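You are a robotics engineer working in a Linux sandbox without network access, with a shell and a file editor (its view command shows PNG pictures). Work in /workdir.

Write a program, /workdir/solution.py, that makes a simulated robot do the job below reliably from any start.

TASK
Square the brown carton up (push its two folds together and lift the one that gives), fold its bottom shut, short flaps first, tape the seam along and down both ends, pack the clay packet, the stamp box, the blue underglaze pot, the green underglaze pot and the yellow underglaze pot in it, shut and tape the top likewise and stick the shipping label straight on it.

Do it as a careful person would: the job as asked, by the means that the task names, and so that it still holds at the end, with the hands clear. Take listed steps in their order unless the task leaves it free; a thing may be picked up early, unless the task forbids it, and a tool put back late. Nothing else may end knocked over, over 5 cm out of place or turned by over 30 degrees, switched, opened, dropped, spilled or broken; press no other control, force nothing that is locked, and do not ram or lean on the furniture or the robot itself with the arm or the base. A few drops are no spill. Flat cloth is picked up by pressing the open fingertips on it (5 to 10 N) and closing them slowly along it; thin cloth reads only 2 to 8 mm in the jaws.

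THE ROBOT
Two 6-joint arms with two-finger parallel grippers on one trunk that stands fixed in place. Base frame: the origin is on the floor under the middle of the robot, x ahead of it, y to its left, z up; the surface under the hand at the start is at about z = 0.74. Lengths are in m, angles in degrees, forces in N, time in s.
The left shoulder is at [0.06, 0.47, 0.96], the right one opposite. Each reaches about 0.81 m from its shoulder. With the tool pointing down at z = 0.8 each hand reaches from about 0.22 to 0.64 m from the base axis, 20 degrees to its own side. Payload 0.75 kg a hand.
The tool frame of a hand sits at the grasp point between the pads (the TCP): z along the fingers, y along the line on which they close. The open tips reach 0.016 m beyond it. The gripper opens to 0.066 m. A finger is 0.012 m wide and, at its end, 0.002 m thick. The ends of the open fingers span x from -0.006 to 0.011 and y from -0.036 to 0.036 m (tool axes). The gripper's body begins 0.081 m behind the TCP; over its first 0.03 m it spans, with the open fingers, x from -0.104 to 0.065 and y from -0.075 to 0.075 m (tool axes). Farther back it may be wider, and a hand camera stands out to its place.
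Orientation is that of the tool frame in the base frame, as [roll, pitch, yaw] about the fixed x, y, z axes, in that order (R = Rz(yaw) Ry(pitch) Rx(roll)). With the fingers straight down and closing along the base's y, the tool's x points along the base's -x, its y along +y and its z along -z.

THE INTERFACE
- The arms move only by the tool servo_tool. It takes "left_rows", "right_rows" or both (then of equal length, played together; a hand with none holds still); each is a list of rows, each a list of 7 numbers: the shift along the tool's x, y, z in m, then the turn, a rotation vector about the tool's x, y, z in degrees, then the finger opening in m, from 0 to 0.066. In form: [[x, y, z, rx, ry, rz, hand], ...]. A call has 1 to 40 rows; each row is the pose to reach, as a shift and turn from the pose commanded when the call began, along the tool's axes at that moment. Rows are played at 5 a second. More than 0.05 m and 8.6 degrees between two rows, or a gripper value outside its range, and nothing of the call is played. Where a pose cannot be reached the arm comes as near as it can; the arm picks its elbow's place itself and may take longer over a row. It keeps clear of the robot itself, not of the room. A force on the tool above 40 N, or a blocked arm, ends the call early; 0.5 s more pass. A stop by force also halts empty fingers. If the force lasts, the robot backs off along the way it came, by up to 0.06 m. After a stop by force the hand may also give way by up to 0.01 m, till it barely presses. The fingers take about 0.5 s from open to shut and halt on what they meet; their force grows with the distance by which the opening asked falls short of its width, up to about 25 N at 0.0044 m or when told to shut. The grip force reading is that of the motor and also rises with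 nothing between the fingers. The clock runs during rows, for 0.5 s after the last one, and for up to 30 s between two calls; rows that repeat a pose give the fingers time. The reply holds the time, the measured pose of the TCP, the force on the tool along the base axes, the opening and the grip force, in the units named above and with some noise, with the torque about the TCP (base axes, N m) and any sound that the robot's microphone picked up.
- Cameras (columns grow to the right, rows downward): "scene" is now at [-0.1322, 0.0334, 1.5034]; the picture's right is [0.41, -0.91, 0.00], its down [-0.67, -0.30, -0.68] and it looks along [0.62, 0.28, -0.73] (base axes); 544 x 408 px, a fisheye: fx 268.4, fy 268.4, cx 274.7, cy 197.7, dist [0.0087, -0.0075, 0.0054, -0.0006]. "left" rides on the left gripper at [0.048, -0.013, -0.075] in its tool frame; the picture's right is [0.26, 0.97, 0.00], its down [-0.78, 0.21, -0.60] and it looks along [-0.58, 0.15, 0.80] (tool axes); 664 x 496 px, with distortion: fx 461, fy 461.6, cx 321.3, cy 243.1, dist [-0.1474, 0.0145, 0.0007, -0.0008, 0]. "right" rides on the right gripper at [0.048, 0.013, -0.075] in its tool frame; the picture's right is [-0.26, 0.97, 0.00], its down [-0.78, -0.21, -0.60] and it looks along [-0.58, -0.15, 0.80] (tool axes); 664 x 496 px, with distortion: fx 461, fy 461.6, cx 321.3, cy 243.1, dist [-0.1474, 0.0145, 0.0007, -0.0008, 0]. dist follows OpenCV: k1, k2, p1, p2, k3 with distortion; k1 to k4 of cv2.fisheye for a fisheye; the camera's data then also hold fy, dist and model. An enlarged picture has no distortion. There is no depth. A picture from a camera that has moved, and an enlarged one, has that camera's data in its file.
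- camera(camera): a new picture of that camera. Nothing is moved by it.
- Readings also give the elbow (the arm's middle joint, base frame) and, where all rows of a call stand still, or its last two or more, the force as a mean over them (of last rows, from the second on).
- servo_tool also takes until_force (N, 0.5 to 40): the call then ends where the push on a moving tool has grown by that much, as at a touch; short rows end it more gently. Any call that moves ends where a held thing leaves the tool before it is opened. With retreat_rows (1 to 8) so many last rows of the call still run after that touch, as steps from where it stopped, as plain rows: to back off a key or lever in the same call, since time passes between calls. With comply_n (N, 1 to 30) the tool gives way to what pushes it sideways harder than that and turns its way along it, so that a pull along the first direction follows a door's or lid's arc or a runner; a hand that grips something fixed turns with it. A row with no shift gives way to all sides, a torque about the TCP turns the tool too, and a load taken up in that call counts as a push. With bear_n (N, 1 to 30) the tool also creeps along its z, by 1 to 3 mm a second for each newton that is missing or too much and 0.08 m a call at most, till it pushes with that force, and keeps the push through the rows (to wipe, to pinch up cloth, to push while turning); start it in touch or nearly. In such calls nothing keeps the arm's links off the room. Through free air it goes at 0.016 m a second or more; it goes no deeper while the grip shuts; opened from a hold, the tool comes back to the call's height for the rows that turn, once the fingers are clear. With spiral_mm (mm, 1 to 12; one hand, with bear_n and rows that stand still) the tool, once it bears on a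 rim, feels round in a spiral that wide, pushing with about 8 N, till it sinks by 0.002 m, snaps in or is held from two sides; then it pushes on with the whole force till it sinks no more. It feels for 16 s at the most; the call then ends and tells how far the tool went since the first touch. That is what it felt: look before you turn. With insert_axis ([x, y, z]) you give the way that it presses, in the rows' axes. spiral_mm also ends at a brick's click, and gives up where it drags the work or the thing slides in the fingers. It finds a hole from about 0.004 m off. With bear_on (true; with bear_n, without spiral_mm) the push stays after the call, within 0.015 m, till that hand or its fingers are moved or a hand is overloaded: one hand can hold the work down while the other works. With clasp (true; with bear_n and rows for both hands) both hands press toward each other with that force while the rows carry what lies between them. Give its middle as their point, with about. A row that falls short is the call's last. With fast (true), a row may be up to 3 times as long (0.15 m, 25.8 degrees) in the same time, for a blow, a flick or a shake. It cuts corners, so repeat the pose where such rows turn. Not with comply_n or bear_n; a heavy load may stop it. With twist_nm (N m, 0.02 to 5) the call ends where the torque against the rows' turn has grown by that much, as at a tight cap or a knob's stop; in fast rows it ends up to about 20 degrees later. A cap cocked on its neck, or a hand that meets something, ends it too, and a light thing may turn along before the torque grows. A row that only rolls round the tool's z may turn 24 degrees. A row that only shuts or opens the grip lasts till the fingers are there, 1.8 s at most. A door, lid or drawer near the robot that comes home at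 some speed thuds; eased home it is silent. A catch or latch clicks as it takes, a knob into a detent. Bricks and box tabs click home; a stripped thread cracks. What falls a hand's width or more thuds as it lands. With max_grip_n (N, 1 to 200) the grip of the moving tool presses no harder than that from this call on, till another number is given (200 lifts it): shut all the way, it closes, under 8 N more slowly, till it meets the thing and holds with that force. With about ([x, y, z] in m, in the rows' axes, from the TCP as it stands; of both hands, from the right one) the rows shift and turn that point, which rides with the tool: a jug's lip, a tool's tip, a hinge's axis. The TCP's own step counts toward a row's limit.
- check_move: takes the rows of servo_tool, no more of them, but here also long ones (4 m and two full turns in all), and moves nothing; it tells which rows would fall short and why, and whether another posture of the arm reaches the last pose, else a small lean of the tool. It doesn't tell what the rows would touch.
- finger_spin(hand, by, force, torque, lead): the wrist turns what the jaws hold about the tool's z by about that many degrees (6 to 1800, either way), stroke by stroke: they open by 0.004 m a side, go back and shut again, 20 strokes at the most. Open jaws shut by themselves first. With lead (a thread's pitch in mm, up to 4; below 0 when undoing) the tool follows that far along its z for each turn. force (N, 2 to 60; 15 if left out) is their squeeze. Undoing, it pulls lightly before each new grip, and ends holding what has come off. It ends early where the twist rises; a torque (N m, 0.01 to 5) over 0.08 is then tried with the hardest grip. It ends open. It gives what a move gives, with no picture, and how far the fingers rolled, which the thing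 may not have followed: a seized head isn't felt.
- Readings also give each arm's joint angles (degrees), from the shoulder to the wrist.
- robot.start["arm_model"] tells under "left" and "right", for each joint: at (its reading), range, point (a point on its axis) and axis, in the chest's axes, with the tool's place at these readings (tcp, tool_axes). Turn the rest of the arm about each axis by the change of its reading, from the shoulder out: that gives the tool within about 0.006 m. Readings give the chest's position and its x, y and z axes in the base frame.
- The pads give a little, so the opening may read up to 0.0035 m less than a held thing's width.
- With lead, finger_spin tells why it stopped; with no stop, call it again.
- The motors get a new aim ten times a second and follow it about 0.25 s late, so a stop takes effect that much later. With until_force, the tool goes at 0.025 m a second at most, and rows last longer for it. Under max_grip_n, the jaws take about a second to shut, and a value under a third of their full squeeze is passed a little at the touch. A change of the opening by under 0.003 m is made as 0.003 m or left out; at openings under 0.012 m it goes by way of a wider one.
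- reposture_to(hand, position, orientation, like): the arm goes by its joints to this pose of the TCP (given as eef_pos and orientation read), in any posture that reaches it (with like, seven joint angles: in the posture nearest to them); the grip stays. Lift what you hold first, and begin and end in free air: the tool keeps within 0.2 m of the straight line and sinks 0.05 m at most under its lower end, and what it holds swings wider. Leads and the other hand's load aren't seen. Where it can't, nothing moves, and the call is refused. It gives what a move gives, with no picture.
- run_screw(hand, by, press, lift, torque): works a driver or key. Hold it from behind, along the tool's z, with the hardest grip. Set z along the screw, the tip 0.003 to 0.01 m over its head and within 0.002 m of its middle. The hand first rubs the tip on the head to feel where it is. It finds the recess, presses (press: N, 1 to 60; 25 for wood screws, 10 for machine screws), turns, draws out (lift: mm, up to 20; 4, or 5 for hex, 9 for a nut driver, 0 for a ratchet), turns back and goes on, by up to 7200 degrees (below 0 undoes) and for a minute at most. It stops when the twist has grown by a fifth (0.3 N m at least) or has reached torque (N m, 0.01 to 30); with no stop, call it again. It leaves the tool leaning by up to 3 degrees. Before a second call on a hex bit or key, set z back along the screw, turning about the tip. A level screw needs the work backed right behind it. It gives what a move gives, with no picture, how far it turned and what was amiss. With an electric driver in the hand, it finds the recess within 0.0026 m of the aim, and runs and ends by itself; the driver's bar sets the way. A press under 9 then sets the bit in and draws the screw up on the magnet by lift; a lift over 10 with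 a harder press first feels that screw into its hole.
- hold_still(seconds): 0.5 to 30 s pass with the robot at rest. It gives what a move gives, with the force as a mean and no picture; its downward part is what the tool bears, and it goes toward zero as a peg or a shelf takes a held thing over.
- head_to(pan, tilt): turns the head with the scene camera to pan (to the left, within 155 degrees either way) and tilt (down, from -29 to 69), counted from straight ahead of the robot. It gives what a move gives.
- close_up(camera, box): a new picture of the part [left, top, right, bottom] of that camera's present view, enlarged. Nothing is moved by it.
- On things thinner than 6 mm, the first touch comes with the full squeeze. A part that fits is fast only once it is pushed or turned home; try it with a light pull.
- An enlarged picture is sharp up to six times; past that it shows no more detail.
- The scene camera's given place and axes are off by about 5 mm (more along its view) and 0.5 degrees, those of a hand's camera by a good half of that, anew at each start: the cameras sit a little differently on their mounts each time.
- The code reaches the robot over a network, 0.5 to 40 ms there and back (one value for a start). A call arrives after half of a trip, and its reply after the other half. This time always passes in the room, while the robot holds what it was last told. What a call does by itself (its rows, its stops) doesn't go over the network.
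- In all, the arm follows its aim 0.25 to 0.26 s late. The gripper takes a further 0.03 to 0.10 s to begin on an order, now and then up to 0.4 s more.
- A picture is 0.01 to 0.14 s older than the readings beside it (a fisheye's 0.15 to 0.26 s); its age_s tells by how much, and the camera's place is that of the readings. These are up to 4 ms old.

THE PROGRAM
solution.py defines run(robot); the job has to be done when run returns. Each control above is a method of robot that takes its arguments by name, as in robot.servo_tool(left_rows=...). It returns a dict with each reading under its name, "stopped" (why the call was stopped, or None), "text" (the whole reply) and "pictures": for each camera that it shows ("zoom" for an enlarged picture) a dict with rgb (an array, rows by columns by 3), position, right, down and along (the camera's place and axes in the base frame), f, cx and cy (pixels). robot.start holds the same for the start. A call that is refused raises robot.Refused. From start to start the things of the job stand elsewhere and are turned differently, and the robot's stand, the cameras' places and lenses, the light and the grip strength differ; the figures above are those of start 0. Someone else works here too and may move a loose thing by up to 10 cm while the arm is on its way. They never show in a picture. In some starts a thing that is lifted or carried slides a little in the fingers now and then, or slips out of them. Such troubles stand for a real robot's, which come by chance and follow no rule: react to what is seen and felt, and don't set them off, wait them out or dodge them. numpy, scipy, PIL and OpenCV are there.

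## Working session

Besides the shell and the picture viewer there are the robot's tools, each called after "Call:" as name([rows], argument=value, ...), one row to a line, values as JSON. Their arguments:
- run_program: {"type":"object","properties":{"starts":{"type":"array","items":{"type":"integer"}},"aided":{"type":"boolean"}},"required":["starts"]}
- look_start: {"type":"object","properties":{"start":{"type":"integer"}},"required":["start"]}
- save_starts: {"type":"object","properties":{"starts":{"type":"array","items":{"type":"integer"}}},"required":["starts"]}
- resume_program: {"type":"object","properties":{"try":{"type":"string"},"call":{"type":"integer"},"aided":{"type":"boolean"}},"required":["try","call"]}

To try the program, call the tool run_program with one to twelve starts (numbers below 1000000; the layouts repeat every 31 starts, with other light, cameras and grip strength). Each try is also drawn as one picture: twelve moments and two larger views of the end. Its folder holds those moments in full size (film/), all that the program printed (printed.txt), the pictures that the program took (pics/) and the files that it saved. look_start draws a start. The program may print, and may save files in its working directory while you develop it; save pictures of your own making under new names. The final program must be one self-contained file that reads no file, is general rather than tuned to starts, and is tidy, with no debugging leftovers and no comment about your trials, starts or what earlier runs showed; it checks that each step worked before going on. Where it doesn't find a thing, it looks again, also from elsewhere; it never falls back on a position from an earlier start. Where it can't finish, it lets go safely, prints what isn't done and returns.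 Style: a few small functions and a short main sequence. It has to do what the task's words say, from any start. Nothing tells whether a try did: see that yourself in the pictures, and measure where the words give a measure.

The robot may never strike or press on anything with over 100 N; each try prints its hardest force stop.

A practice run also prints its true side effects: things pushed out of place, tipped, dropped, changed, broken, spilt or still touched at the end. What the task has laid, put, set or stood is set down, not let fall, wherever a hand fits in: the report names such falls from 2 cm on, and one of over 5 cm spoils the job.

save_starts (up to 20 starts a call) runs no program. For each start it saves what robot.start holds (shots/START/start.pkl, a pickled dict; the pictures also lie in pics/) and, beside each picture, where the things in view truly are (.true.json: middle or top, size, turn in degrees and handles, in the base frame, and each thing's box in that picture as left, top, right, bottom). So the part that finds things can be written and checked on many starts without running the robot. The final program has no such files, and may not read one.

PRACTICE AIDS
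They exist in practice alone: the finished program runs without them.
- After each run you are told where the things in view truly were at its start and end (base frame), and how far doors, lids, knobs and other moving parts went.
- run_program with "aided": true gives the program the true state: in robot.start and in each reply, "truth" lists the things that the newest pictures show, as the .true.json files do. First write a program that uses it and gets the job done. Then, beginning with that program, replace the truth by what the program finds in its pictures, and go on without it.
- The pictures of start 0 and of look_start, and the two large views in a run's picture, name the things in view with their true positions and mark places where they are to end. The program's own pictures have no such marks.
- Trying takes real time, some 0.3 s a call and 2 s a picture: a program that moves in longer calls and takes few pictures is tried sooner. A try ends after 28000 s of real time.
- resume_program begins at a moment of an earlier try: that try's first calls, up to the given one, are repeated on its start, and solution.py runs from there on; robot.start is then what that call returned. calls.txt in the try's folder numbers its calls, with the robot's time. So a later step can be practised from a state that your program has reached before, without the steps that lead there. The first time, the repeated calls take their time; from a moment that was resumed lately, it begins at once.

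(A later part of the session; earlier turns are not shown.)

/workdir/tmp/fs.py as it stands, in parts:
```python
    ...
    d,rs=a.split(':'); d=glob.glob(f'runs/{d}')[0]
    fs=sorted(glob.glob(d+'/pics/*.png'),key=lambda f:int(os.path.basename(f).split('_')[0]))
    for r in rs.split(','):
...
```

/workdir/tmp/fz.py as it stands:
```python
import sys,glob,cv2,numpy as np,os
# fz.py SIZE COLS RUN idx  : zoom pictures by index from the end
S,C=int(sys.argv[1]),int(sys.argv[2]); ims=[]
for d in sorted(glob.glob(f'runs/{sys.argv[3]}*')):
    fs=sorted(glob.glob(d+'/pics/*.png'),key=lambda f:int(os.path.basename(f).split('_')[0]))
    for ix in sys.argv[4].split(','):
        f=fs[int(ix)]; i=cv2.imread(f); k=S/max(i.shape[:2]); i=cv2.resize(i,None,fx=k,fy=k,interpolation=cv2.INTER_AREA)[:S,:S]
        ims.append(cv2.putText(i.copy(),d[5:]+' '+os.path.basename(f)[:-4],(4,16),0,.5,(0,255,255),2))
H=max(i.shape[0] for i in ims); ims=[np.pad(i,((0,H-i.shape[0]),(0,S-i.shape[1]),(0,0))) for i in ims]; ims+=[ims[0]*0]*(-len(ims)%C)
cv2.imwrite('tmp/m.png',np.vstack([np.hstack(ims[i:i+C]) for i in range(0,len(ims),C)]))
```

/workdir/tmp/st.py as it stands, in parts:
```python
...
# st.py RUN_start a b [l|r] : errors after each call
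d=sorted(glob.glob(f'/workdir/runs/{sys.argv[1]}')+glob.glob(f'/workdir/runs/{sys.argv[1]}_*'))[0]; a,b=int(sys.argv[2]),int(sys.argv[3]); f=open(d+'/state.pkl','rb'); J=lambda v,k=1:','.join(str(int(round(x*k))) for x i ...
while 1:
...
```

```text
truly, at the start (base frame, m): brown carton middle [0.331, -0.165, 0.742], turned -82.0 degrees; clay packet middle [0.482, 0.134, 0.759], turned -74.0 degrees; brown carton inside top [0.282, -0.172, 0.818], turned -82.0 degrees; stamp box middle [0.467, 0.013, 0.756], turned 73.0 degrees; blue underglaze pot middle [0.363, 0.248, 0.763], turned -43.0 degrees; green underglaze pot middle [0.362, 0.067, 0.763], turned 76.0 degrees; yellow underglaze pot middle [0.292, -0.002, 0.763], turned -66.0 degrees; shipping label middle [0.616, 0.059, 0.815], turned -92.0 degrees; brown carton left top flap middle [0.416, -0.118, 0.748], turned to 0.0 degrees (shut 90.0, open 0.0); brown carton left wall middle [0.327, -0.13, 0.748], turned to 2.0 degrees (shut 90.0, open 0.0); brown carton front top flap middle [0.424, -0.152, 0.742], turned to 0.0 degrees (shut 90.0, open 0.0); brown carton left bottom flap middle [0.238, -0.142, 0.748], turned to 0.0 degrees (shut 90.0, open 0.0); brown carton back wall middle [0.352, -0.314, 0.751], turned to 178.0 degrees (shut 90.0, open 0.0); brown carton back top flap middle [0.445, -0.301, 0.751], turned to 0.0 degrees (shut 90.0, open 0.0); brown carton back bottom flap middle [0.259, -0.326, 0.751], turned to 0.0 degrees (shut 90.0, open 0.0); label feeder middle [0.642, 0.058, 0.777], turned -92.0 degrees
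truly, at the end (base frame, m): brown carton middle [0.43, -0.047, 0.797], turned -40.0 degrees; yellow underglaze pot middle [0.369, -0.097, 0.768], turned -12.0 degrees; shipping label middle [0.4, -0.09, 0.855], turned -131.0 degrees; middle mould piece middle [0.435, 0.563, 0.779], turned -98.0 degrees; middle mould piece middle [0.5, 0.478, 0.779], turned -85.0 degrees; red wedge middle [0.425, 0.686, 0.797], turned -90.0 degrees; red tape gun middle [0.502, -0.518, 0.769], turned 5.0 degrees; pressure block middle [0.545, 0.565, 0.775], turned -86.0 degrees; brown carton back top flap middle [0.361, -0.14, 0.853], turned to 90.3 degrees (shut 90.0, open 0.0); brown carton back wall middle [0.337, -0.17, 0.797], turned to 92.5 degrees (shut 90.0, open 0.0); brown carton right top flap middle [0.439, -0.157, 0.849], turned to 90.8 degrees (shut 90.0, open 0.0); slip funnel middle [0.425, 0.737, 0.769], turned -90.0 degrees; brown carton right wall middle [0.469, -0.18, 0.797], turned to 87.5 degrees (shut 90.0, open 0.0)
truly, parts that move: brown carton left top flap turns from 90 (shut) to 0 (open) degrees: 0 at the start, -84.8 to 156.4 on the way, 94.4 at the end; brown carton left wall turns from 90 (shut) to 0 (open) degrees: 2 at the start, 2 to 135 on the way, 87.5 at the end; brown carton front top flap turns from 90 (shut) to 0 (open) degrees: 0 at the start, -121.4 to 90.4 on the way, 90.4 at the end; brown carton left bottom flap turns from 90 (shut) to 0 (open) degrees: 0 at the start, -1.4 to 154 on the way, 89.7 at the end; brown carton back wall turns from 90 (shut) to 0 (open) degrees: 178 at the start, 45 to 178 on the way, 92.5 at the end; brown carton back top flap turns from 90 (shut) to 0 (open) degrees: 0 at the start, -29.7 to 90.4 on the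 way, 90.3 at the end; brown carton back bottom flap turns from 90 (shut) to 0 (open) degrees: 0 at the start, -32.9 to 90.5 on the way, 90 at the end; brown carton front bottom flap turns from 90 (shut) to 0 (open) degrees: 0 at the start, -29.1 to 90.4 on the way, 90 at the end

start 148: the program ran to its end; ended at 1137 s after 534 calls; force stops 0; side effects: none; picture: runs/152_start148/film.png
truly, at the start (base frame, m): brown carton middle [0.454, -0.101, 0.742], turned -73.0 degrees; clay packet middle [0.479, 0.312, 0.759], turned -62.0 degrees; brown carton inside top [0.406, -0.116, 0.818], turned -73.0 degrees; stamp box middle [0.488, 0.105, 0.756], turned -90.0 degrees; blue underglaze pot middle [0.332, 0.331, 0.763], turned 44.0 degrees; green underglaze pot middle [0.32, 0.24, 0.763], turned -124.0 degrees; yellow underglaze pot middle [0.404, 0.141, 0.763], turned 51.0 degrees; shipping label middle [0.583, 0.153, 0.815], turned -84.0 degrees; brown carton left bottom flap middle [0.357, -0.094, 0.748], turned to 0.0 degrees (shut 90.0, open 0.0); brown carton front bottom flap middle [0.364, -0.129, 0.742], turned to 0.0 degrees (shut 90.0, open 0.0); brown carton left wall middle [0.443, -0.068, 0.748], turned to 2.0 degrees (shut 90.0, open 0.0); label feeder middle [0.609, 0.156, 0.777], turned -84.0 degrees; brown carton left top flap middle [0.529, -0.041, 0.748], turned to 0.0 degrees (shut 90.0, open 0.0); brown carton back bottom flap middle [0.408, -0.272, 0.751], turned to 0.0 degrees (shut 90.0, open 0.0); brown carton front top flap middle [0.543, -0.074, 0.742], turned to 0.0 degrees (shut 90.0, open 0.0); brown carton back wall middle [0.497, -0.245, 0.751], turned to 178.0 degrees (shut 90.0, open 0.0)
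truly, at the end (base frame, m): brown carton middle [0.426, -0.035, 0.797], turned -41.0 degrees; yellow underglaze pot middle [0.369, -0.081, 0.766], turned 97.0 degrees; shipping label middle [0.4, -0.076, 0.855], turned -132.0 degrees; red tape gun middle [0.495, -0.477, 0.769], turned 13.0 degrees; middle mould piece middle [0.5, 0.579, 0.779], turned -85.0 degrees; middle mould piece middle [0.435, 0.664, 0.779], turned -98.0 degrees; brown carton back top flap middle [0.355, -0.126, 0.853], turned to 90.3 degrees (shut 90.0, open 0.0); brown carton right top flap middle [0.433, -0.144, 0.849], turned to 90.8 degrees (shut 90.0, open 0.0); brown carton back wall middle [0.33, -0.154, 0.797], turned to 92.5 degrees (shut 90.0, open 0.0); pressure block middle [0.545, 0.665, 0.775], turned -86.0 degrees; red wedge middle [0.425, 0.786, 0.797], turned -90.0 degrees; brown carton right wall middle [0.463, -0.168, 0.797], turned to 87.5 degrees (shut 90.0, open 0.0)
truly, parts that move: brown carton left bottom flap turns from 90 (shut) to 0 (open) degrees: 0 at the start, -2.7 to 155.7 on the way, 89.7 at the end; brown carton front bottom flap turns from 90 (shut) to 0 (open) degrees: 0 at the start, -31.6 to 90.5 on the way, 90 at the end; brown carton left wall turns from 90 (shut) to 0 (open) degrees: 2 at the start, 2 to 135 on the way, 87.5 at the end; brown carton left top flap turns from 90 (shut) to 0 (open) degrees: 0 at the start, -84.6 to 156.5 on the way, 94.3 at the end; brown carton back bottom flap turns from 90 (shut) to 0 (open) degrees: 0 at the start, -31.2 to 90.5 on the way, 90 at the end; brown carton front top flap turns from 90 (shut) to 0 (open) degrees: 0 at the start, -126 to 90.4 on the way, 90.4 at the end; brown carton back wall turns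 from 90 (shut) to 0 (open) degrees: 178 at the start, 45 to 178 on the way, 92.5 at the end; brown carton right bottom flap turns from 90 (shut) to 0 (open) degrees: -0 at the start, -0.6 to 158.9 on the way, 89.7 at the end

start 149: the program ran to its end; ended at 1144 s after 535 calls; force stops 0; side effects: none; picture: runs/152_start149/film.png
truly, at the start (base frame, m): brown carton middle [0.436, -0.124, 0.742], turned -66.0 degrees; clay packet middle [0.44, 0.231, 0.759], turned 4.0 degrees; brown carton inside top [0.39, -0.144, 0.818], turned -66.0 degrees; stamp box middle [0.547, 0.088, 0.756], turned -177.0 degrees; blue underglaze pot middle [0.614, 0.274, 0.763], turned 154.0 degrees; green underglaze pot middle [0.324, 0.137, 0.763], turned 137.0 degrees; yellow underglaze pot middle [0.417, 0.065, 0.763], turned -142.0 degrees; shipping label middle [0.657, 0.114, 0.815], turned -93.0 degrees; brown carton left bottom flap middle [0.339, -0.128, 0.748], turned to 0.0 degrees (shut 90.0, open 0.0); brown carton left wall middle [0.422, -0.092, 0.748], turned to 2.0 degrees (shut 90.0, open 0.0); brown carton front bottom flap middle [0.35, -0.161, 0.742], turned to 0.0 degrees (shut 90.0, open 0.0); brown carton left top flap middle [0.504, -0.056, 0.748], turned to 0.0 degrees (shut 90.0, open 0.0); brown carton front top flap middle [0.522, -0.086, 0.742], turned to 0.0 degrees (shut 90.0, open 0.0); brown carton back bottom flap middle [0.41, -0.299, 0.751], turned to 0.0 degrees (shut 90.0, open 0.0); brown carton back wall middle [0.496, -0.261, 0.751], turned to 178.0 degrees (shut 90.0, open 0.0); brown carton back top flap middle [0.582, -0.224, 0.751], turned to 0.0 degrees (shut 90.0, open 0.0)
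truly, at the end (base frame, m): brown carton middle [0.427, -0.039, 0.797], turned -41.0 degrees; yellow underglaze pot middle [0.369, -0.086, 0.766], turned -85.0 degrees; shipping label middle [0.402, -0.08, 0.855], turned -131.0 degrees; middle mould piece middle [0.485, 0.613, 0.779], turned -98.0 degrees; middle mould piece middle [0.55, 0.528, 0.779], turned -85.0 degrees; red tape gun middle [0.537, -0.482, 0.769], turned 7.0 degrees; brown carton back top flap middle [0.356, -0.13, 0.853], turned to 90.3 degrees (shut 90.0, open 0.0); brown carton right top flap middle [0.433, -0.149, 0.848], turned to 91.0 degrees (shut 90.0, open 0.0); brown carton back wall middle [0.33, -0.158, 0.797], turned to 92.4 degrees (shut 90.0, open 0.0); red wedge middle [0.475, 0.736, 0.797], turned -90.0 degrees; brown carton right wall middle [0.463, -0.173, 0.797], turned to 87.6 degrees (shut 90.0, open 0.0)
truly, parts that move: brown carton left bottom flap turns from 90 (shut) to 0 (open) degrees: 0 at the start, -2 to 156.6 on the way, 89.7 at the end; brown carton left wall turns from 90 (shut) to 0 (open) degrees: 2 at the start, 2 to 135 on the way, 87.6 at the end; brown carton front bottom flap turns from 90 (shut) to 0 (open) degrees: 0 at the start, -30.2 to 90.6 on the way, 90 at the end; brown carton left top flap turns from 90 (shut) to 0 (open) degrees: 0 at the start, -84.8 to 156.4 on the way, 94.3 at the end; brown carton front top flap turns from 90 (shut) to 0 (open) degrees: 0 at the start, -127.3 to 90.5 on the way, 90.4 at the end; brown carton back bottom flap turns from 90 (shut) to 0 (open) degrees: 0 at the start, -30.2 to 90.5 on the way, 90 at the end; brown carton back wall turns from 90 (shut) to 0 (open) degrees: 178 at the start, 45 to 178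 on the way, 92.4 at the end; brown carton back top flap turns from 90 (shut) to 0 (open) degrees: 0 at the start, -30.1 to 90.4 on the way, 90.3 at the end

start 150: the program ran to its end; ended at 1128 s after 534 calls; force stops 0; side effects: none; picture: runs/152_start150/film.png
truly, at the start (base frame, m): brown carton middle [0.457, -0.056, 0.742], turned -95.0 degrees; clay packet middle [0.411, 0.22, 0.759], turned -68.0 degrees; brown carton inside top [0.407, -0.051, 0.818], turned -95.0 degrees; stamp box middle [0.466, 0.117, 0.756], turned 72.0 degrees; blue underglaze pot middle [0.314, 0.242, 0.763], turned 171.0 degrees; green underglaze pot middle [0.417, 0.303, 0.763], turned 5.0 degrees; yellow underglaze pot middle [0.306, 0.144, 0.763], turned 133.0 degrees; shipping label middle [0.587, 0.221, 0.815], turned -104.0 degrees; brown carton left bottom flap middle [0.37, -0.012, 0.748], turned to 0.0 degrees (shut 90.0, open 0.0); brown carton front bottom flap middle [0.363, -0.047, 0.742], turned to 0.0 degrees (shut 90.0, open 0.0); brown carton back bottom flap middle [0.349, -0.196, 0.751], turned to 0.0 degrees (shut 90.0, open 0.0); brown carton left wall middle [0.46, -0.021, 0.748], turned to 2.0 degrees (shut 90.0, open 0.0); brown carton back wall middle [0.442, -0.205, 0.751], turned to 178.0 degrees (shut 90.0, open 0.0); brown carton left top flap middle [0.549, -0.029, 0.748], turned to 0.0 degrees (shut 90.0, open 0.0); middle mould piece middle [0.5, 0.529, 0.779], turned -85.0 degrees; brown carton front top flap middle [0.55, -0.064, 0.742], turned to 0.0 degrees (shut 90.0, open 0.0)
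truly, at the end (base frame, m): brown carton middle [0.437, -0.046, 0.797], turned -40.0 degrees; yellow underglaze pot middle [0.377, -0.093, 0.768], turned -173.0 degrees; shipping label middle [0.407, -0.087, 0.855], turned -131.0 degrees; middle mould piece middle [0.435, 0.614, 0.779], turned -98.0 degrees; red tape gun middle [0.449, -0.538, 0.769], turned 12.0 degrees; middle mould piece middle [0.5, 0.529, 0.779], turned -85.0 degrees; red wedge middle [0.425, 0.736, 0.797], turned -90.0 degrees; brown carton back top flap middle [0.366, -0.137, 0.853], turned to 90.2 degrees (shut 90.0, open 0.0); brown carton right top flap middle [0.445, -0.155, 0.848], turned to 91.1 degrees (shut 90.0, open 0.0); brown carton back wall middle [0.342, -0.166, 0.797], turned to 92.2 degrees (shut 90.0, open 0.0); pressure block middle [0.545, 0.615, 0.775], turned -86.0 degrees; brown carton right wall middle [0.474, -0.178, 0.797], turned to 87.8 degrees (shut 90.0, open 0.0)
truly, parts that move: brown carton left bottom flap turns from 90 (shut) to 0 (open) degrees: 0 at the start, -3.2 to 155.6 on the way, 89.7 at the end; brown carton front bottom flap turns from 90 (shut) to 0 (open) degrees: 0 at the start, -32.5 to 90.6 on the way, 90 at the end; brown carton back bottom flap turns from 90 (shut) to 0 (open) degrees: 0 at the start, -32.5 to 90.5 on the way, 90 at the end; brown carton left wall turns from 90 (shut) to 0 (open) degrees: 2 at the start, 2 to 135 on the way, 87.8 at the end; brown carton back wall turns from 90 (shut) to 0 (open) degrees: 178 at the start, 45 to 178 on the way, 92.2 at the end; brown carton left top flap turns from 90 (shut) to 0 (open) degrees: 0 at the start, -85.2 to 156.4 on the way, 94.2 at the end; brown carton front top flap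 turns from 90 (shut) to 0 (open) degrees: 0 at the start, -127 to 90.5 on the way, 90.4 at the end; brown carton right bottom flap turns from 90 (shut) to 0 (open) degrees: -0 at the start, -0 to 159 on the way, 89.7 at the end

start 151: the program ran to its end; ended at 1141 s after 544 calls; force stops 0; side effects: none; picture: runs/152_start151/film.png
truly, at the start (base frame, m): brown carton middle [0.475, -0.103, 0.742], turned -90.0 degrees; clay packet middle [0.563, 0.27, 0.759], turned -24.0 degrees; brown carton inside top [0.425, -0.103, 0.818], turned -90.0 degrees; stamp box middle [0.509, 0.12, 0.756], turned 61.0 degrees; blue underglaze pot middle [0.313, 0.274, 0.763], turned 174.0 degrees; green underglaze pot middle [0.47, 0.254, 0.763], turned 130.0 degrees; yellow underglaze pot middle [0.382, 0.046, 0.763], turned -95.0 degrees; shipping label middle [0.635, 0.142, 0.815], turned -90.0 degrees; brown carton left bottom flap middle [0.385, -0.068, 0.748], turned to 0.0 degrees (shut 90.0, open 0.0); brown carton front bottom flap middle [0.381, -0.103, 0.742], turned to 0.0 degrees (shut 90.0, open 0.0); brown carton back bottom flap middle [0.381, -0.253, 0.751], turned to 0.0 degrees (shut 90.0, open 0.0); brown carton left wall middle [0.475, -0.068, 0.748], turned to 2.0 degrees (shut 90.0, open 0.0); brown carton back wall middle [0.475, -0.253, 0.751], turned to 178.0 degrees (shut 90.0, open 0.0); brown carton left top flap middle [0.565, -0.068, 0.748], turned to 0.0 degrees (shut 90.0, open 0.0); brown carton front top flap middle [0.569, -0.103, 0.742], turned to 0.0 degrees (shut 90.0, open 0.0); brown carton back top flap middle [0.569, -0.253, 0.751], turned to 0.0 degrees (shut 90.0, open 0.0)
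truly, at the end (base frame, m): brown carton middle [0.43, -0.034, 0.797], turned -42.0 degrees; yellow underglaze pot middle [0.364, -0.083, 0.764], turned -27.0 degrees; shipping label middle [0.408, -0.071, 0.855], turned -132.0 degrees; middle mould piece middle [0.485, 0.613, 0.779], turned -98.0 degrees; red tape gun middle [0.528, -0.485, 0.769], turned 11.0 degrees; middle mould piece middle [0.55, 0.528, 0.779], turned -85.0 degrees; brown carton back top flap middle [0.358, -0.124, 0.853], turned to 90.3 degrees (shut 90.0, open 0.0); brown carton right top flap middle [0.435, -0.144, 0.849], turned to 90.7 degrees (shut 90.0, open 0.0); red wedge middle [0.475, 0.736, 0.797], turned -90.0 degrees; brown carton back wall middle [0.332, -0.152, 0.797], turned to 92.5 degrees (shut 90.0, open 0.0); brown carton right wall middle [0.464, -0.168, 0.797], turned to 87.5 degrees (shut 90.0, open 0.0)
truly, parts that move: brown carton left bottom flap turns from 90 (shut) to 0 (open) degrees: 0 at the start, -2.4 to 155.3 on the way, 89.7 at the end; brown carton front bottom flap turns from 90 (shut) to 0 (open) degrees: 0 at the start, -33 to 90.5 on the way, 90 at the end; brown carton back bottom flap turns from 90 (shut) to 0 (open) degrees: 0 at the start, -31.6 to 90.5 on the way, 90 at the end; brown carton left wall turns from 90 (shut) to 0 (open) degrees: 2 at the start, 2 to 135 on the way, 87.5 at the end; brown carton back wall turns from 90 (shut) to 0 (open) degrees: 178 at the start, 45 to 178 on the way, 92.5 at the end; brown carton left top flap turns from 90 (shut) to 0 (open) degrees: 0 at the start, -85.1 to 155.6 on the way, 93.5 at the end; brown carton front top flap turns from 90 (shut) to 0 (open) degrees: 0 at the start, -127.6 to 90.4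 on the way, 90.4 at the end; brown carton back top flap turns from 90 (shut) to 0 (open) degrees: 0 at the start, -30.7 to 90.6 on the way, 90.3 at the end

start 152: the program ran to its end; ended at 1176 s after 558 calls; force stops 0; side effects: none; picture: runs/152_start152/film.png
truly, at the start (base frame, m): brown carton middle [0.526, -0.205, 0.742], turned -90.0 degrees; clay packet middle [0.319, 0.145, 0.759], turned -176.0 degrees; brown carton inside top [0.476, -0.205, 0.818], turned -90.0 degrees; stamp box middle [0.408, 0.108, 0.756], turned -24.0 degrees; blue underglaze pot middle [0.326, -0.006, 0.763], turned 50.0 degrees; green underglaze pot middle [0.505, 0.125, 0.763], turned 15.0 degrees; yellow underglaze pot middle [0.336, -0.183, 0.763], turned 122.0 degrees; shipping label middle [0.612, 0.079, 0.815], turned -104.0 degrees; brown carton back bottom flap middle [0.433, -0.355, 0.751], turned to 0.0 degrees (shut 90.0, open 0.0); brown carton front bottom flap middle [0.432, -0.205, 0.742], turned to 0.0 degrees (shut 90.0, open 0.0); brown carton left bottom flap middle [0.435, -0.17, 0.748], turned to 0.0 degrees (shut 90.0, open 0.0); brown carton back wall middle [0.527, -0.355, 0.751], turned to 178.0 degrees (shut 90.0, open 0.0); brown carton left wall middle [0.525, -0.169, 0.748], turned to 2.0 degrees (shut 90.0, open 0.0); brown carton back top flap middle [0.621, -0.354, 0.751], turned to 0.0 degrees (shut 90.0, open 0.0); brown carton front top flap middle [0.619, -0.204, 0.742], turned to 0.0 degrees (shut 90.0, open 0.0); brown carton left top flap middle [0.615, -0.169, 0.748], turned to 0.0 degrees (shut 90.0, open 0.0)
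truly, at the end (base frame, m): brown carton middle [0.428, -0.05, 0.797], turned -39.0 degrees; yellow underglaze pot middle [0.37, -0.1, 0.766], turned 172.0 degrees; shipping label middle [0.4, -0.095, 0.855], turned -130.0 degrees; middle mould piece middle [0.435, 0.514, 0.779], turned -98.0 degrees; red wedge middle [0.425, 0.636, 0.797], turned -90.0 degrees; middle mould piece middle [0.5, 0.429, 0.779], turned -85.0 degrees; red tape gun middle [0.498, -0.565, 0.769], turned 22.0 degrees; pressure block middle [0.545, 0.515, 0.775], turned -86.0 degrees; slip funnel middle [0.425, 0.687, 0.769], turned -90.0 degrees; brown carton back top flap middle [0.359, -0.143, 0.853], turned to 90.3 degrees (shut 90.0, open 0.0); brown carton back wall middle [0.335, -0.172, 0.797], turned to 92.2 degrees (shut 90.0, open 0.0); brown carton right top flap middle [0.437, -0.159, 0.848], turned to 91.1 degrees (shut 90.0, open 0.0); slip funnel middle [0.425, 0.733, 0.769], turned -90.0 degrees; brown carton right wall middle [0.468, -0.182, 0.797], turned to 87.8 degrees (shut 90.0, open 0.0); funnel stand middle [0.425, 0.733, 0.751], turned -90.0 degrees
truly, parts that move: brown carton back bottom flap turns from 90 (shut) to 0 (open) degrees: 0 at the start, -33.2 to 90.5 on the way, 90 at the end; brown carton front bottom flap turns from 90 (shut) to 0 (open) degrees: 0 at the start, -26.7 to 90.6 on the way, 90 at the end; brown carton left bottom flap turns from 90 (shut) to 0 (open) degrees: 0 at the start, -1.5 to 154.4 on the way, 89.7 at the end; brown carton back wall turns from 90 (shut) to 0 (open) degrees: 178 at the start, 45 to 178 on the way, 92.2 at the end; brown carton left wall turns from 90 (shut) to 0 (open) degrees: 2 at the start, 2 to 135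 on the way, 87.8 at the end; brown carton back top flap turns from 90 (shut) to 0 (open) degrees: 0 at the start, -29.6 to 90.6 on the way, 90.3 at the end; brown carton front top flap turns from 90 (shut) to 0 (open) degrees: 0 at the start, -124.8 to 90.5 on the way, 90.4 at the end; brown carton left top flap turns from 90 (shut) to 0 (open) degrees: 0 at the start, -84.5 to 156.2 on the way, 94.1 at the end
```

```bash
cd /workdir && for d in runs/152_*; do echo "$d: $(wc -c < $d/printed.txt) $(head -c 200 $d/printed.txt)"; done; python3 tmp/fz.py 400 4 152_ -1; ls runs/152_start141/pics | tr '\n' ' '
```

```text
runs/152_start141: 0 
runs/152_start142: 0 
runs/152_start143: 0 
runs/152_start144: 0 
runs/152_start145: 0 
runs/152_start146: 0 
runs/152_start147: 0 
runs/152_start148: 0 
runs/152_start149: 0 
runs/152_start150: 0 
runs/152_start151: 0 
runs/152_start152: 0 
000_left.json 000_left.png 000_right.json 000_right.png 000_scene.json 000_scene.png 005_scene.json 005_scene.png 006_zoom.json 006_zoom.png 007_zoom.json 007_zoom.png 008_zoom.json 008_zoom.png 009_zoom.json 009_zoom.png 012_left.json 012_left.png 014_left.json 014_left.png 017_left.json 017_left.png 020_left.json 020_left.png 022_left.json 022_left.png 026_left.json 026_left.png 028_left.json 028_left.png 031_zoom.json 031_zoom.png 034_right.json 034_right.png 037_right.json 037_right.png 039_right.json 039_right.png 042_right.json 042_right.png 044_right.json 044_right.png 047_right.json 047_right.png 049_right.json 049_right.png 056_left.json 056_left.png 071_left.json 071_left.png 085_left.json 085_left.png 100_left.json 100_left.png 114_left.json 114_left.png 128_zoom.json 128_zoom.png 137_zoom.json 137_zoom.png 150_zoom.json 150_zoom.png 158_zoom.json 158_zoom.png 168_zoom.json 168_zoom.png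 178_zoom.json 178_zoom.png 186_zoom.json 186_zoom.png 193_zoom.json 193_zoom.png 201_zoom.json 201_zoom.png 216_zoom.json 216_zoom.png 222_zoom.json 222_zoom.png 223_zoom.json 223_zoom.png 236_zoom.json 236_zoom.png 247_zoom.json 247_zoom.png 251_zoom.json 251_zoom.png 253_zoom.json 253_zoom.png 255_zoom.json 255_zoom.png 258_zoom.json 258_zoom.png 260_zoom.json 260_zoom.png 266_zoom.json 266_zoom.png 293_zoom.json 293_zoom.png 295_zoom.json 295_zoom.png 296_zoom.json 296_zoom.png 298_right.json 298_right.png 301_zoom.json 301_zoom.png 312_zoom.json 312_zoom.png 321_zoom.json 321_zoom.png 328_zoom.json 328_zoom.png 344_zoom.json 344_zoom.png 354_zoom.json 354_zoom.png 358_left.json 358_left.png 363_zoom.json 363_zoom.png 372_zoom.json 372_zoom.png 375_left.json 375_left.png 380_zoom.json 380_zoom.png 388_zoom.json 388_zoom.png 391_left.json 391_left.png 397_zoom.json 397_zoom.png 405_zoom.json 405_zoom.png 408_left.json 408_left.png 413_zoom.json 413_zoom.png 422_zoom.json 422_zoom.png 425_left.json 425_left.png 430_zoom.json 430_zoom.png 441_zoom.json 441_zoom.png 451_zoom.json 451_zoom.png 460_zoom.json 460_zoom.png 473_zoom.json 473_zoom.png 480_zoom.json 480_zoom.png 481_zoom.json 481_zoom.png 494_zoom.json 494_zoom.png 504_zoom.json 504_zoom.png 508_zoom.json 508_zoom.png 510_zoom.json 510_zoom.png 512_zoom.json 512_zoom.png 516_zoom.json 516_zoom.png 518_zoom.json 518_zoom.png 523_zoom.json 523_zoom.png 549_zoom.json 549_zoom.png 552_zoom.json 552_zoom.png 553_zoom.json 553_zoom.png 555_right.json 555_right.png 558_zoom.json 558_zoom.png 559_zoom.json 559_zoom.png 567_zoom.json 567_zoom.png 570_zoom.json 570_zoom.png 587_zoom.json 587_zoom.png 588_zoom.json 588_zoom.png 
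```

View /workdir/tmp/m.png

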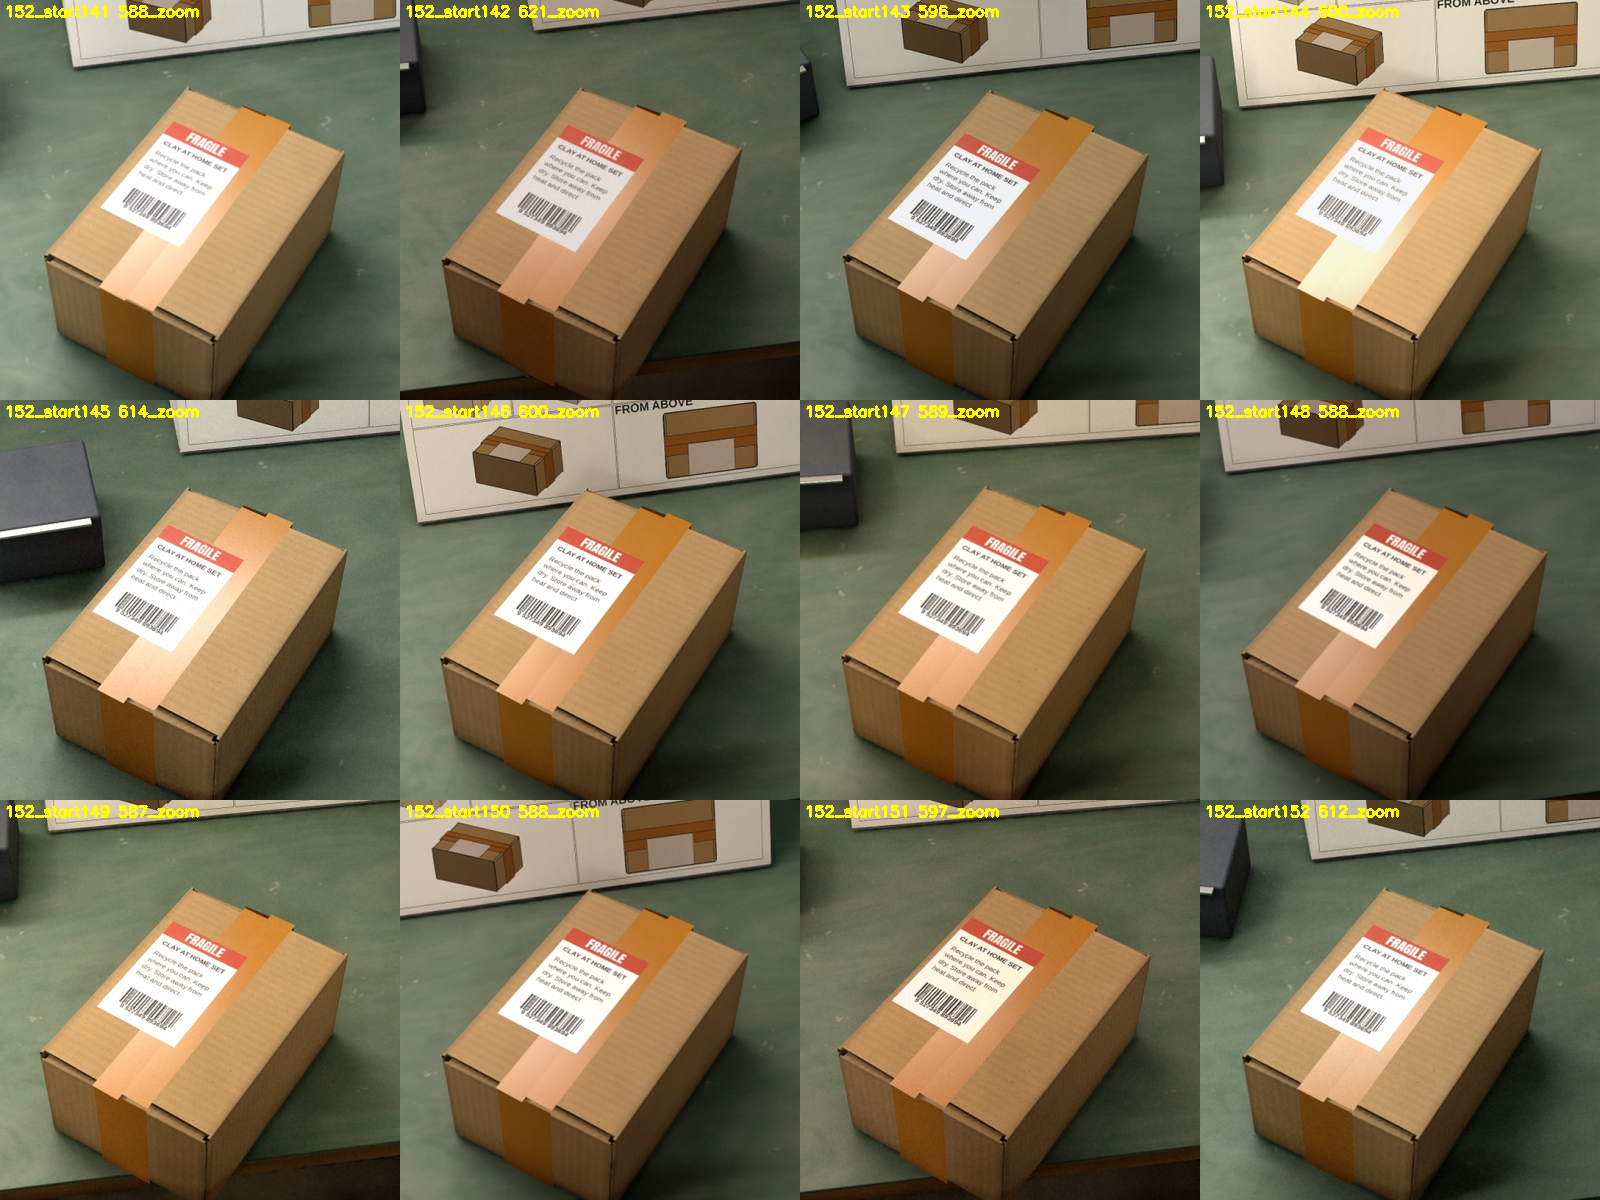

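```bash
cd /workdir && cat > tmp/fv.py <<'E'
import sys,glob,cv2,numpy as np,os
# fv.py RUN SIZE which : b bottom tape, f bottom far end, p packed, g top far end, e end
S=int(sys.argv[2]) if len(sys.argv)>2 else 266; which=sys.argv[3] if len(sys.argv)>3 else 'bfpg'; ims=[]
for d in sorted(glob.glob(f'runs/{sys.argv[1]}_*')):
    fs=sorted(glob.glob(d+'/pics/*.png'),key=lambda f:int(os.path.basename(f).split('_')[0]))
    n=[int(os.path.basename(f).split('_')[0]) for f in fs]
    pick={}
    L=[i for i,f in enumerate(fs) if '_left' in f][-1]
    R=[i for i,f in enumerate(fs) if '_right' in f and n[i]>230]
    r1=[i for i in R if i<L]; r2=[i for i in R if i>L]
    if r1: pick['b']=(r1[-1]-1,(0,0,1,1)); pick['f']=(r1[-1],(0,0,1,1))
    if r2: pick['g']=(r2[-1],(0,0,1,1))
    if L+3<len(fs): pick['p']=(L+3,(.15,.12,.85,.82))
    if L+2<len(fs): pick['s']=(L+2,(.1,.25,.9,.8))
    pick['e']=(len(fs)-1,(0,0,1,1))
    for w in which:
        if w not in pick: ims.append(np.zeros((S,S,3),np.uint8)); continue
        i,c=pick[w]; im=cv2.imread(fs[i]); h,w_=im.shape[:2]; im=im[int(h*c[1]):int(h*c[3]),int(w_*c[0]):int(w_*c[2])]
        im=cv2.resize(im,(S,S),interpolation=cv2.INTER_AREA)
        ims.append(cv2.putText(im,d.split('start')[1]+' '+str(n[i]),(4,16),0,.5,(0,255,255),2))
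C=1600//S; ims+=[ims[0]*0]*(-len(ims)%C)
cv2.imwrite('tmp/m.png',np.vstack([np.hstack(ims[i:i+C]) for i in range(0,len(ims),C)]))
E
python3 tmp/fv.py 152 200 bfpg
```

```text
(no output)
```

View /workdir/tmp/m.png

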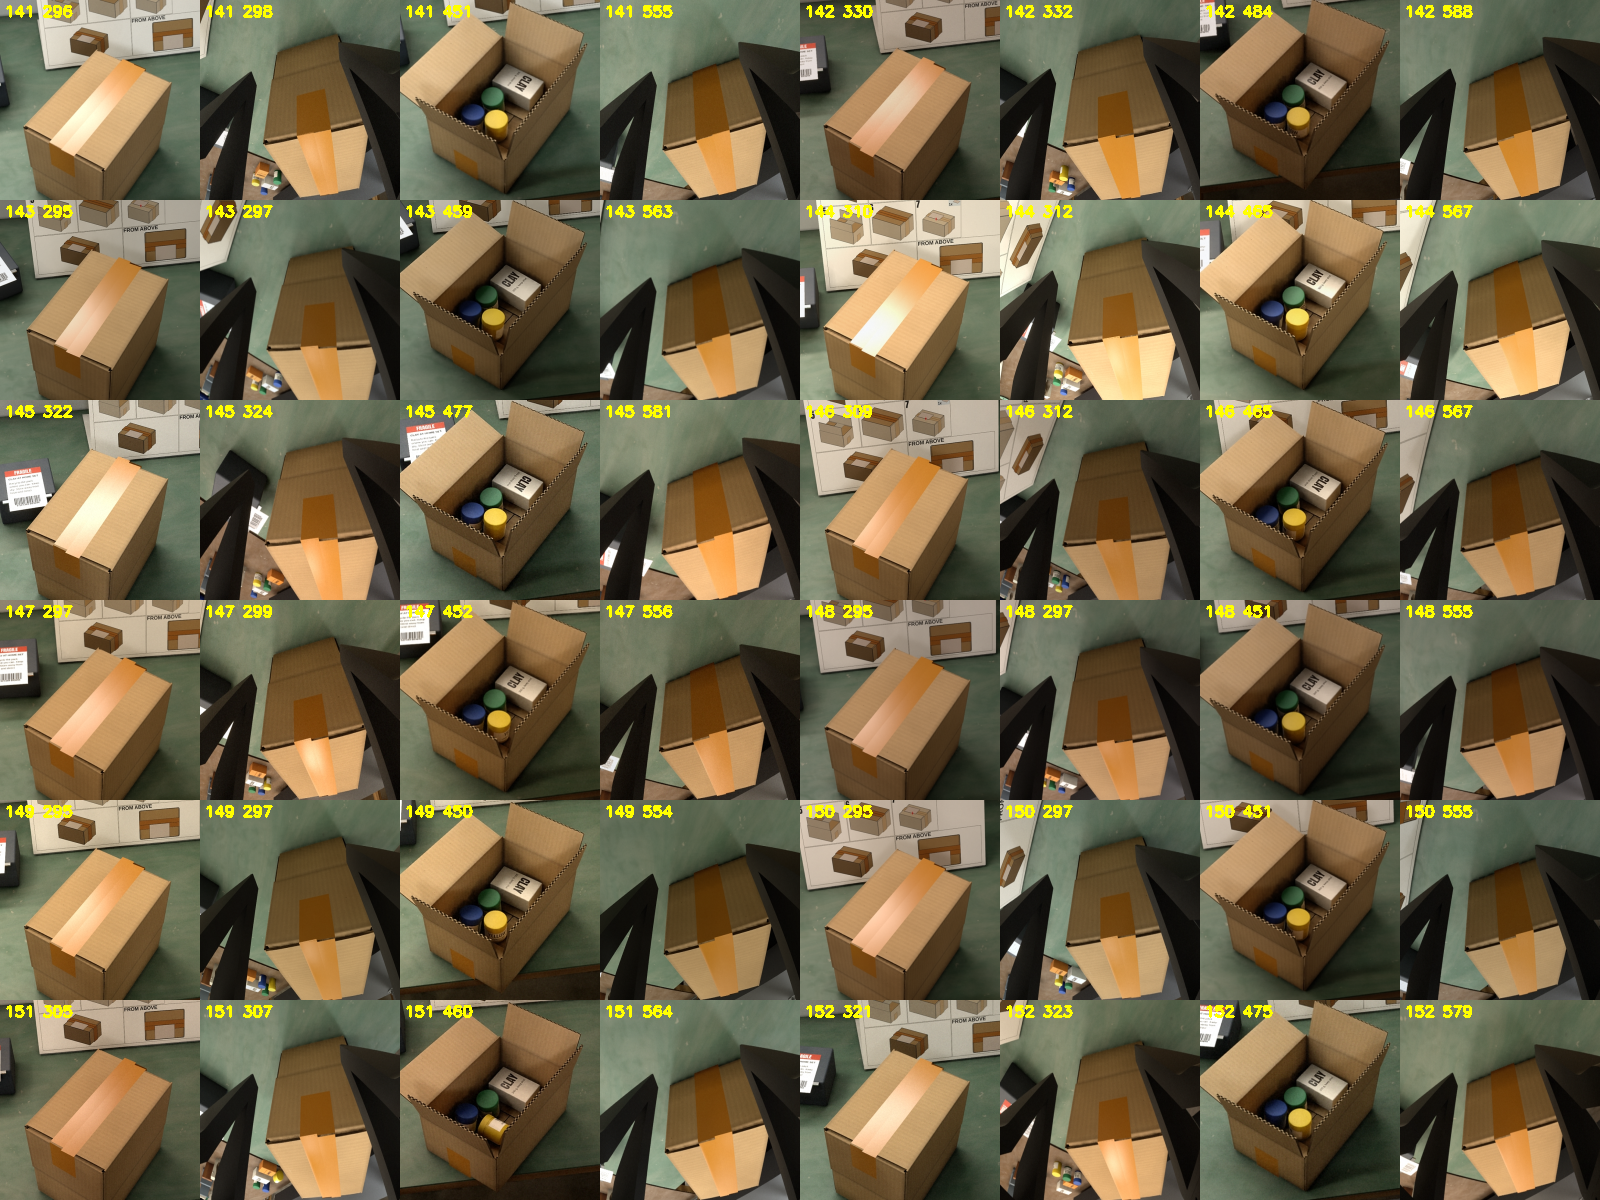

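```bash
cd /workdir && cat tmp/fs.py | head -20; python3 tmp/fs.py 520 3 152_start151:415-462; sed -n 380,412p runs/152_start151/calls.txt | tr '\n' ';'; ls runs/152_start151
```

```text
import sys,glob,cv2,numpy as np,os
# fs.py SIZE COLS RUN_start:a-b ...  : pictures of a final run by number
S,C=int(sys.argv[1]),int(sys.argv[2]); ims=[]
for a in sys.argv[3:]:
    d,rs=a.split(':'); d=glob.glob(f'runs/{d}')[0]
    fs=sorted(glob.glob(d+'/pics/*.png'),key=lambda f:int(os.path.basename(f).split('_')[0]))
    for r in rs.split(','):
        lo,hi=int(r.split('-')[0]),int(r.split('-')[-1])
        for f in fs:
            if lo<=int(os.path.basename(f).split('_')[0])<=hi:
                i=cv2.imread(f); k=S/max(i.shape[:2]); i=cv2.resize(i,None,fx=k,fy=k,interpolation=cv2.INTER_AREA)[:S,:S]
                ims.append(cv2.putText(i.copy(),d[-3:]+' '+os.path.basename(f)[:-4],(4,16),0,.5,(0,255,255),2))
H=max(i.shape[0] for i in ims); ims=[np.pad(i,((0,H-i.shape[0]),(0,S-i.shape[1]),(0,0))) for i in ims]; ims+=[ims[0]*0]*(-len(ims)%C)
cv2.imwrite('tmp/m.png',np.vstack([np.hstack(ims[i:i+C]) for i in range(0,len(ims),C)]))
380 807.7 s servo_tool;381 809.3 s servo_tool;382 810.4 s servo_tool;383 812.5 s servo_tool;384 812.5 s close_up;385 816.1 s servo_tool;386 817.6 s servo_tool;387 817.6 s camera;388 818.5 s servo_tool;389 820.6 s servo_tool;390 822.4 s servo_tool;391 824.7 s servo_tool;392 824.7 s close_up;393 829.2 s servo_tool;394 831.0 s servo_tool;395 832.7 s servo_tool;396 833.8 s servo_tool;397 835.7 s servo_tool;398 836.8 s servo_tool;399 839.1 s servo_tool;400 841.6 s servo_tool;401 842.8 s servo_tool;402 846.4 s servo_tool;403 846.4 s close_up;404 850.4 s servo_tool;405 851.9 s servo_tool;406 854.1 s servo_tool;407 856.8 s servo_tool;408 861.8 s servo_tool;409 864.1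 s servo_tool;410 865.0 s servo_tool;411 869.2 s servo_tool;412 869.2 s close_up;calls.txt
film
film.png
pics
printed.txt
solution.py
```

View /workdir/tmp/m.png

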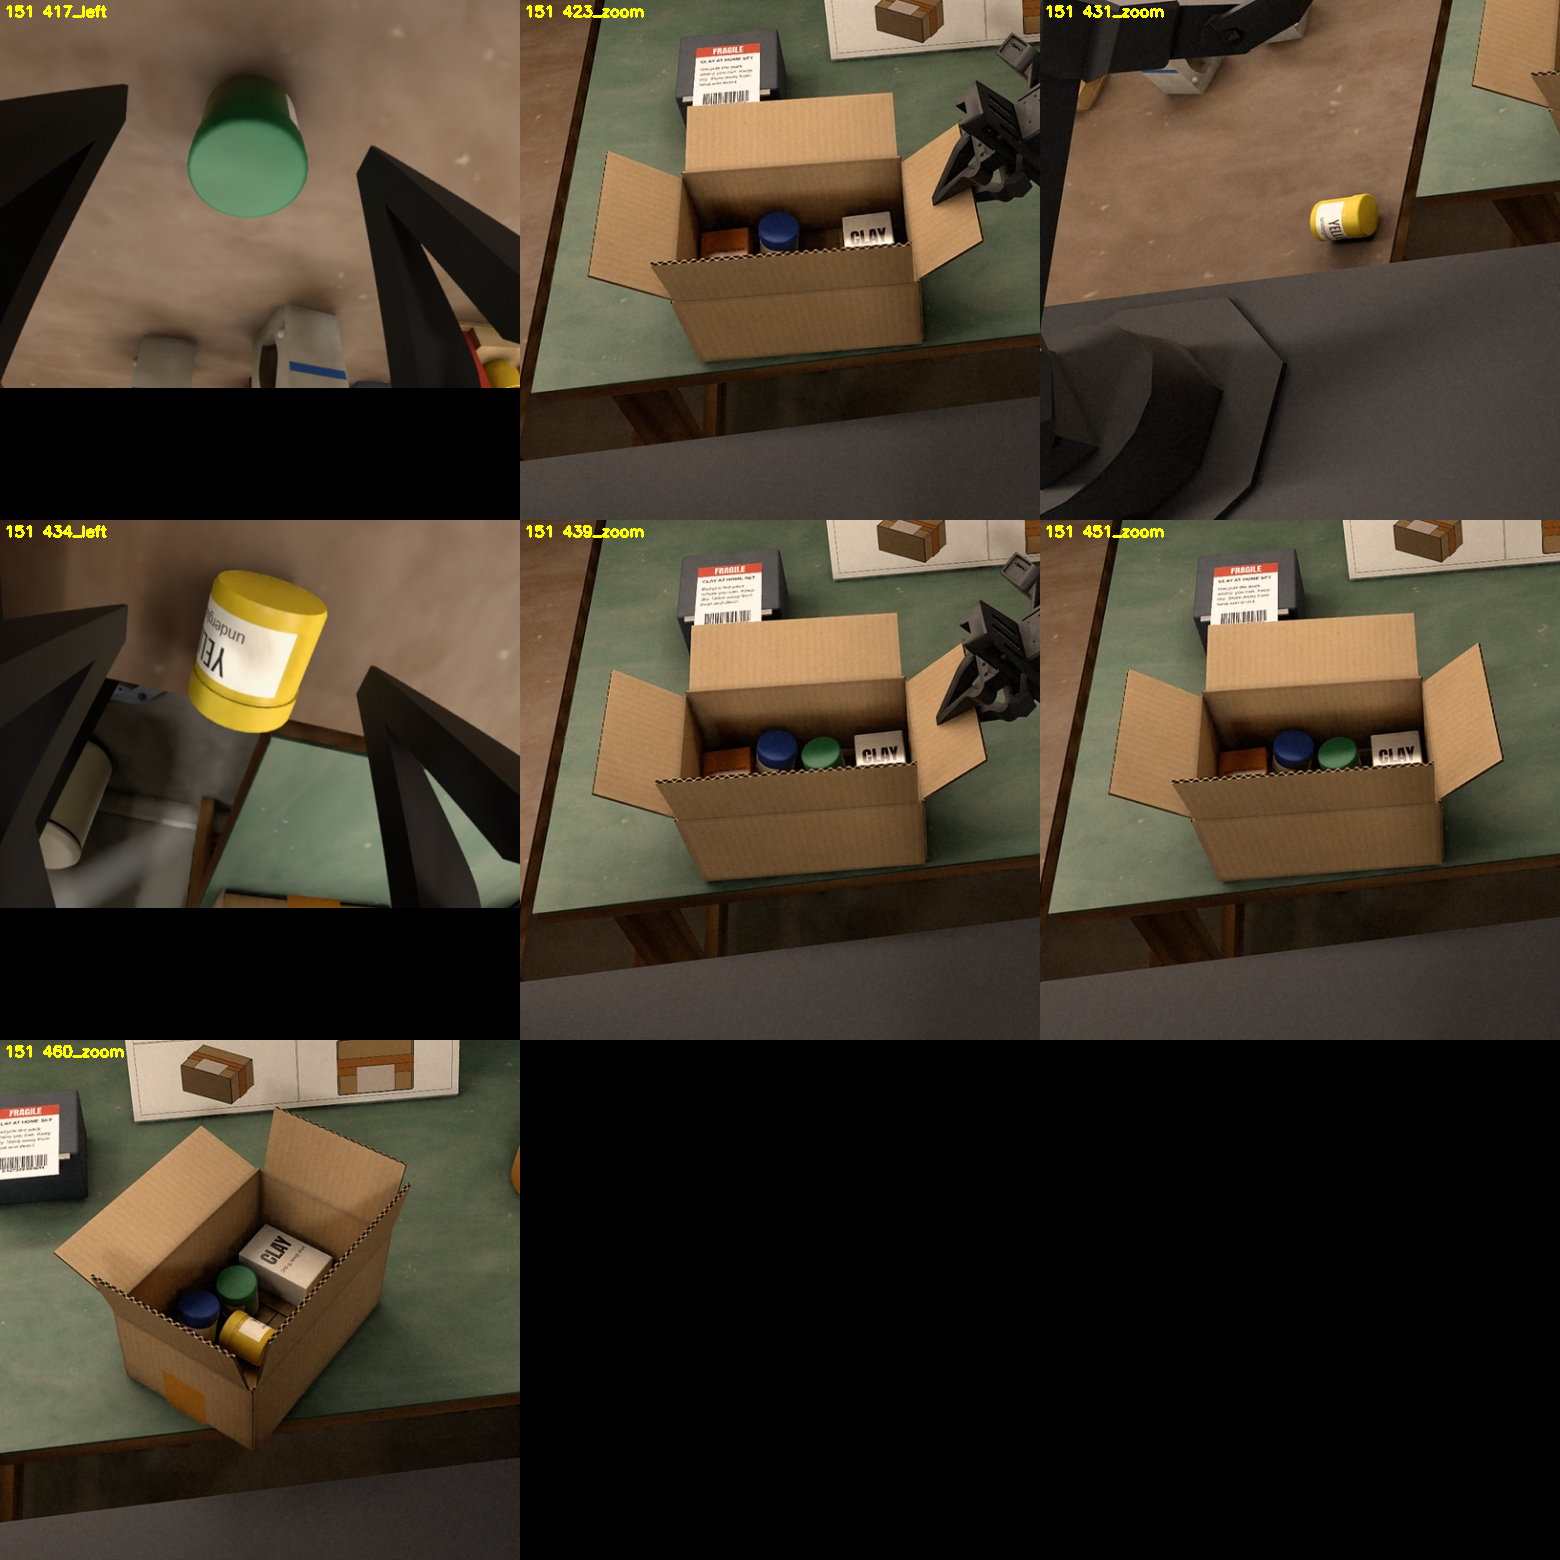

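```bash
cd /workdir && ls runs/152_start151/pics | grep png | head -48 | tr '\n' ' '; sed -n 40,135p runs/152_start151/calls.txt | cut -d' ' -f1,2,4 | sed 's/servo_tool/s/' | tr '\n' ';'; python3 tmp/fs.py 400 4 152_start151:5,9,55-150
```

```text
000_left.png 000_right.png 000_scene.png 003_scene.png 004_zoom.png 005_zoom.png 006_zoom.png 007_zoom.png 010_left.png 012_left.png 016_left.png 019_left.png 021_left.png 024_left.png 026_left.png 030_zoom.png 033_right.png 036_right.png 038_right.png 041_right.png 044_right.png 046_right.png 049_right.png 054_left.png 069_left.png 074_zoom.png 078_left.png 092_left.png 105_zoom.png 109_left.png 122_left.png 136_zoom.png 146_zoom.png 158_zoom.png 166_zoom.png 176_zoom.png 186_zoom.png 194_zoom.png 201_zoom.png 210_zoom.png 225_zoom.png 231_zoom.png 232_zoom.png 245_zoom.png 256_zoom.png 260_zoom.png 262_zoom.png 264_zoom.png 40 85.5 s;41 106.2 s;42 107.1 s;43 107.1 camera;44 108.3 s;45 110.6 s;46 112.3 s;47 113.8 s;48 116.4 s;49 117.9 s;50 119.3 s;51 120.4 s;52 121.9 s;53 125.1 s;54 126.0 s;55 126.0 camera;56 127.4 s;57 128.5 s;58 129.8 s;59 132.4 s;60 132.4 close_up;61 135.4 s;62 136.3 s;63 136.3 camera;64 137.4 s;65 139.7 s;66 141.4 s;67 142.9 s;68 145.5 s;69 147.1 s;70 148.4 s;71 149.6 s;72 151.1 s;73 155.2 s;74 156.2 s;75 156.2 camera;76 157.4 s;77 159.6 s;78 161.4 s;79 162.9 s;80 166.6 s;81 169.5 s;82 170.6 s;83 172.8 s;84 173.7 s;85 174.6 s;86 174.6 close_up;87 178.3 s;88 179.4 s;89 179.4 camera;90 180.2 s;91 182.5 s;92 184.2 s;93 185.7 s;94 188.5 s;95 190.0 s;96 191.4 s;97 192.6 s;98 194.1 s;99 197.2 s;100 198.4 s;101 198.4 camera;102 199.4 s;103 201.7 s;104 204.0 s;105 205.7 s;106 208.5 s;107 210.0 s;108 211.4 s;109 212.5 s;110 214.2 s;111 215.5 s;112 217.1 s;113 217.1 close_up;114 222.5 s;115 223.8 s;116 224.9 s;117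 229.1 s;118 231.2 s;119 232.5 s;120 236.6 s;121 236.6 close_up;122 241.2 s;123 242.7 s;124 244.2 s;125 246.2 s;126 247.6 s;127 253.1 s;128 255.6 hold_still;129 258.6 s;130 259.9 s;131 263.5 s;132 263.5 close_up;133 268.5 s;134 270.2 s;135 271.5 s;
```

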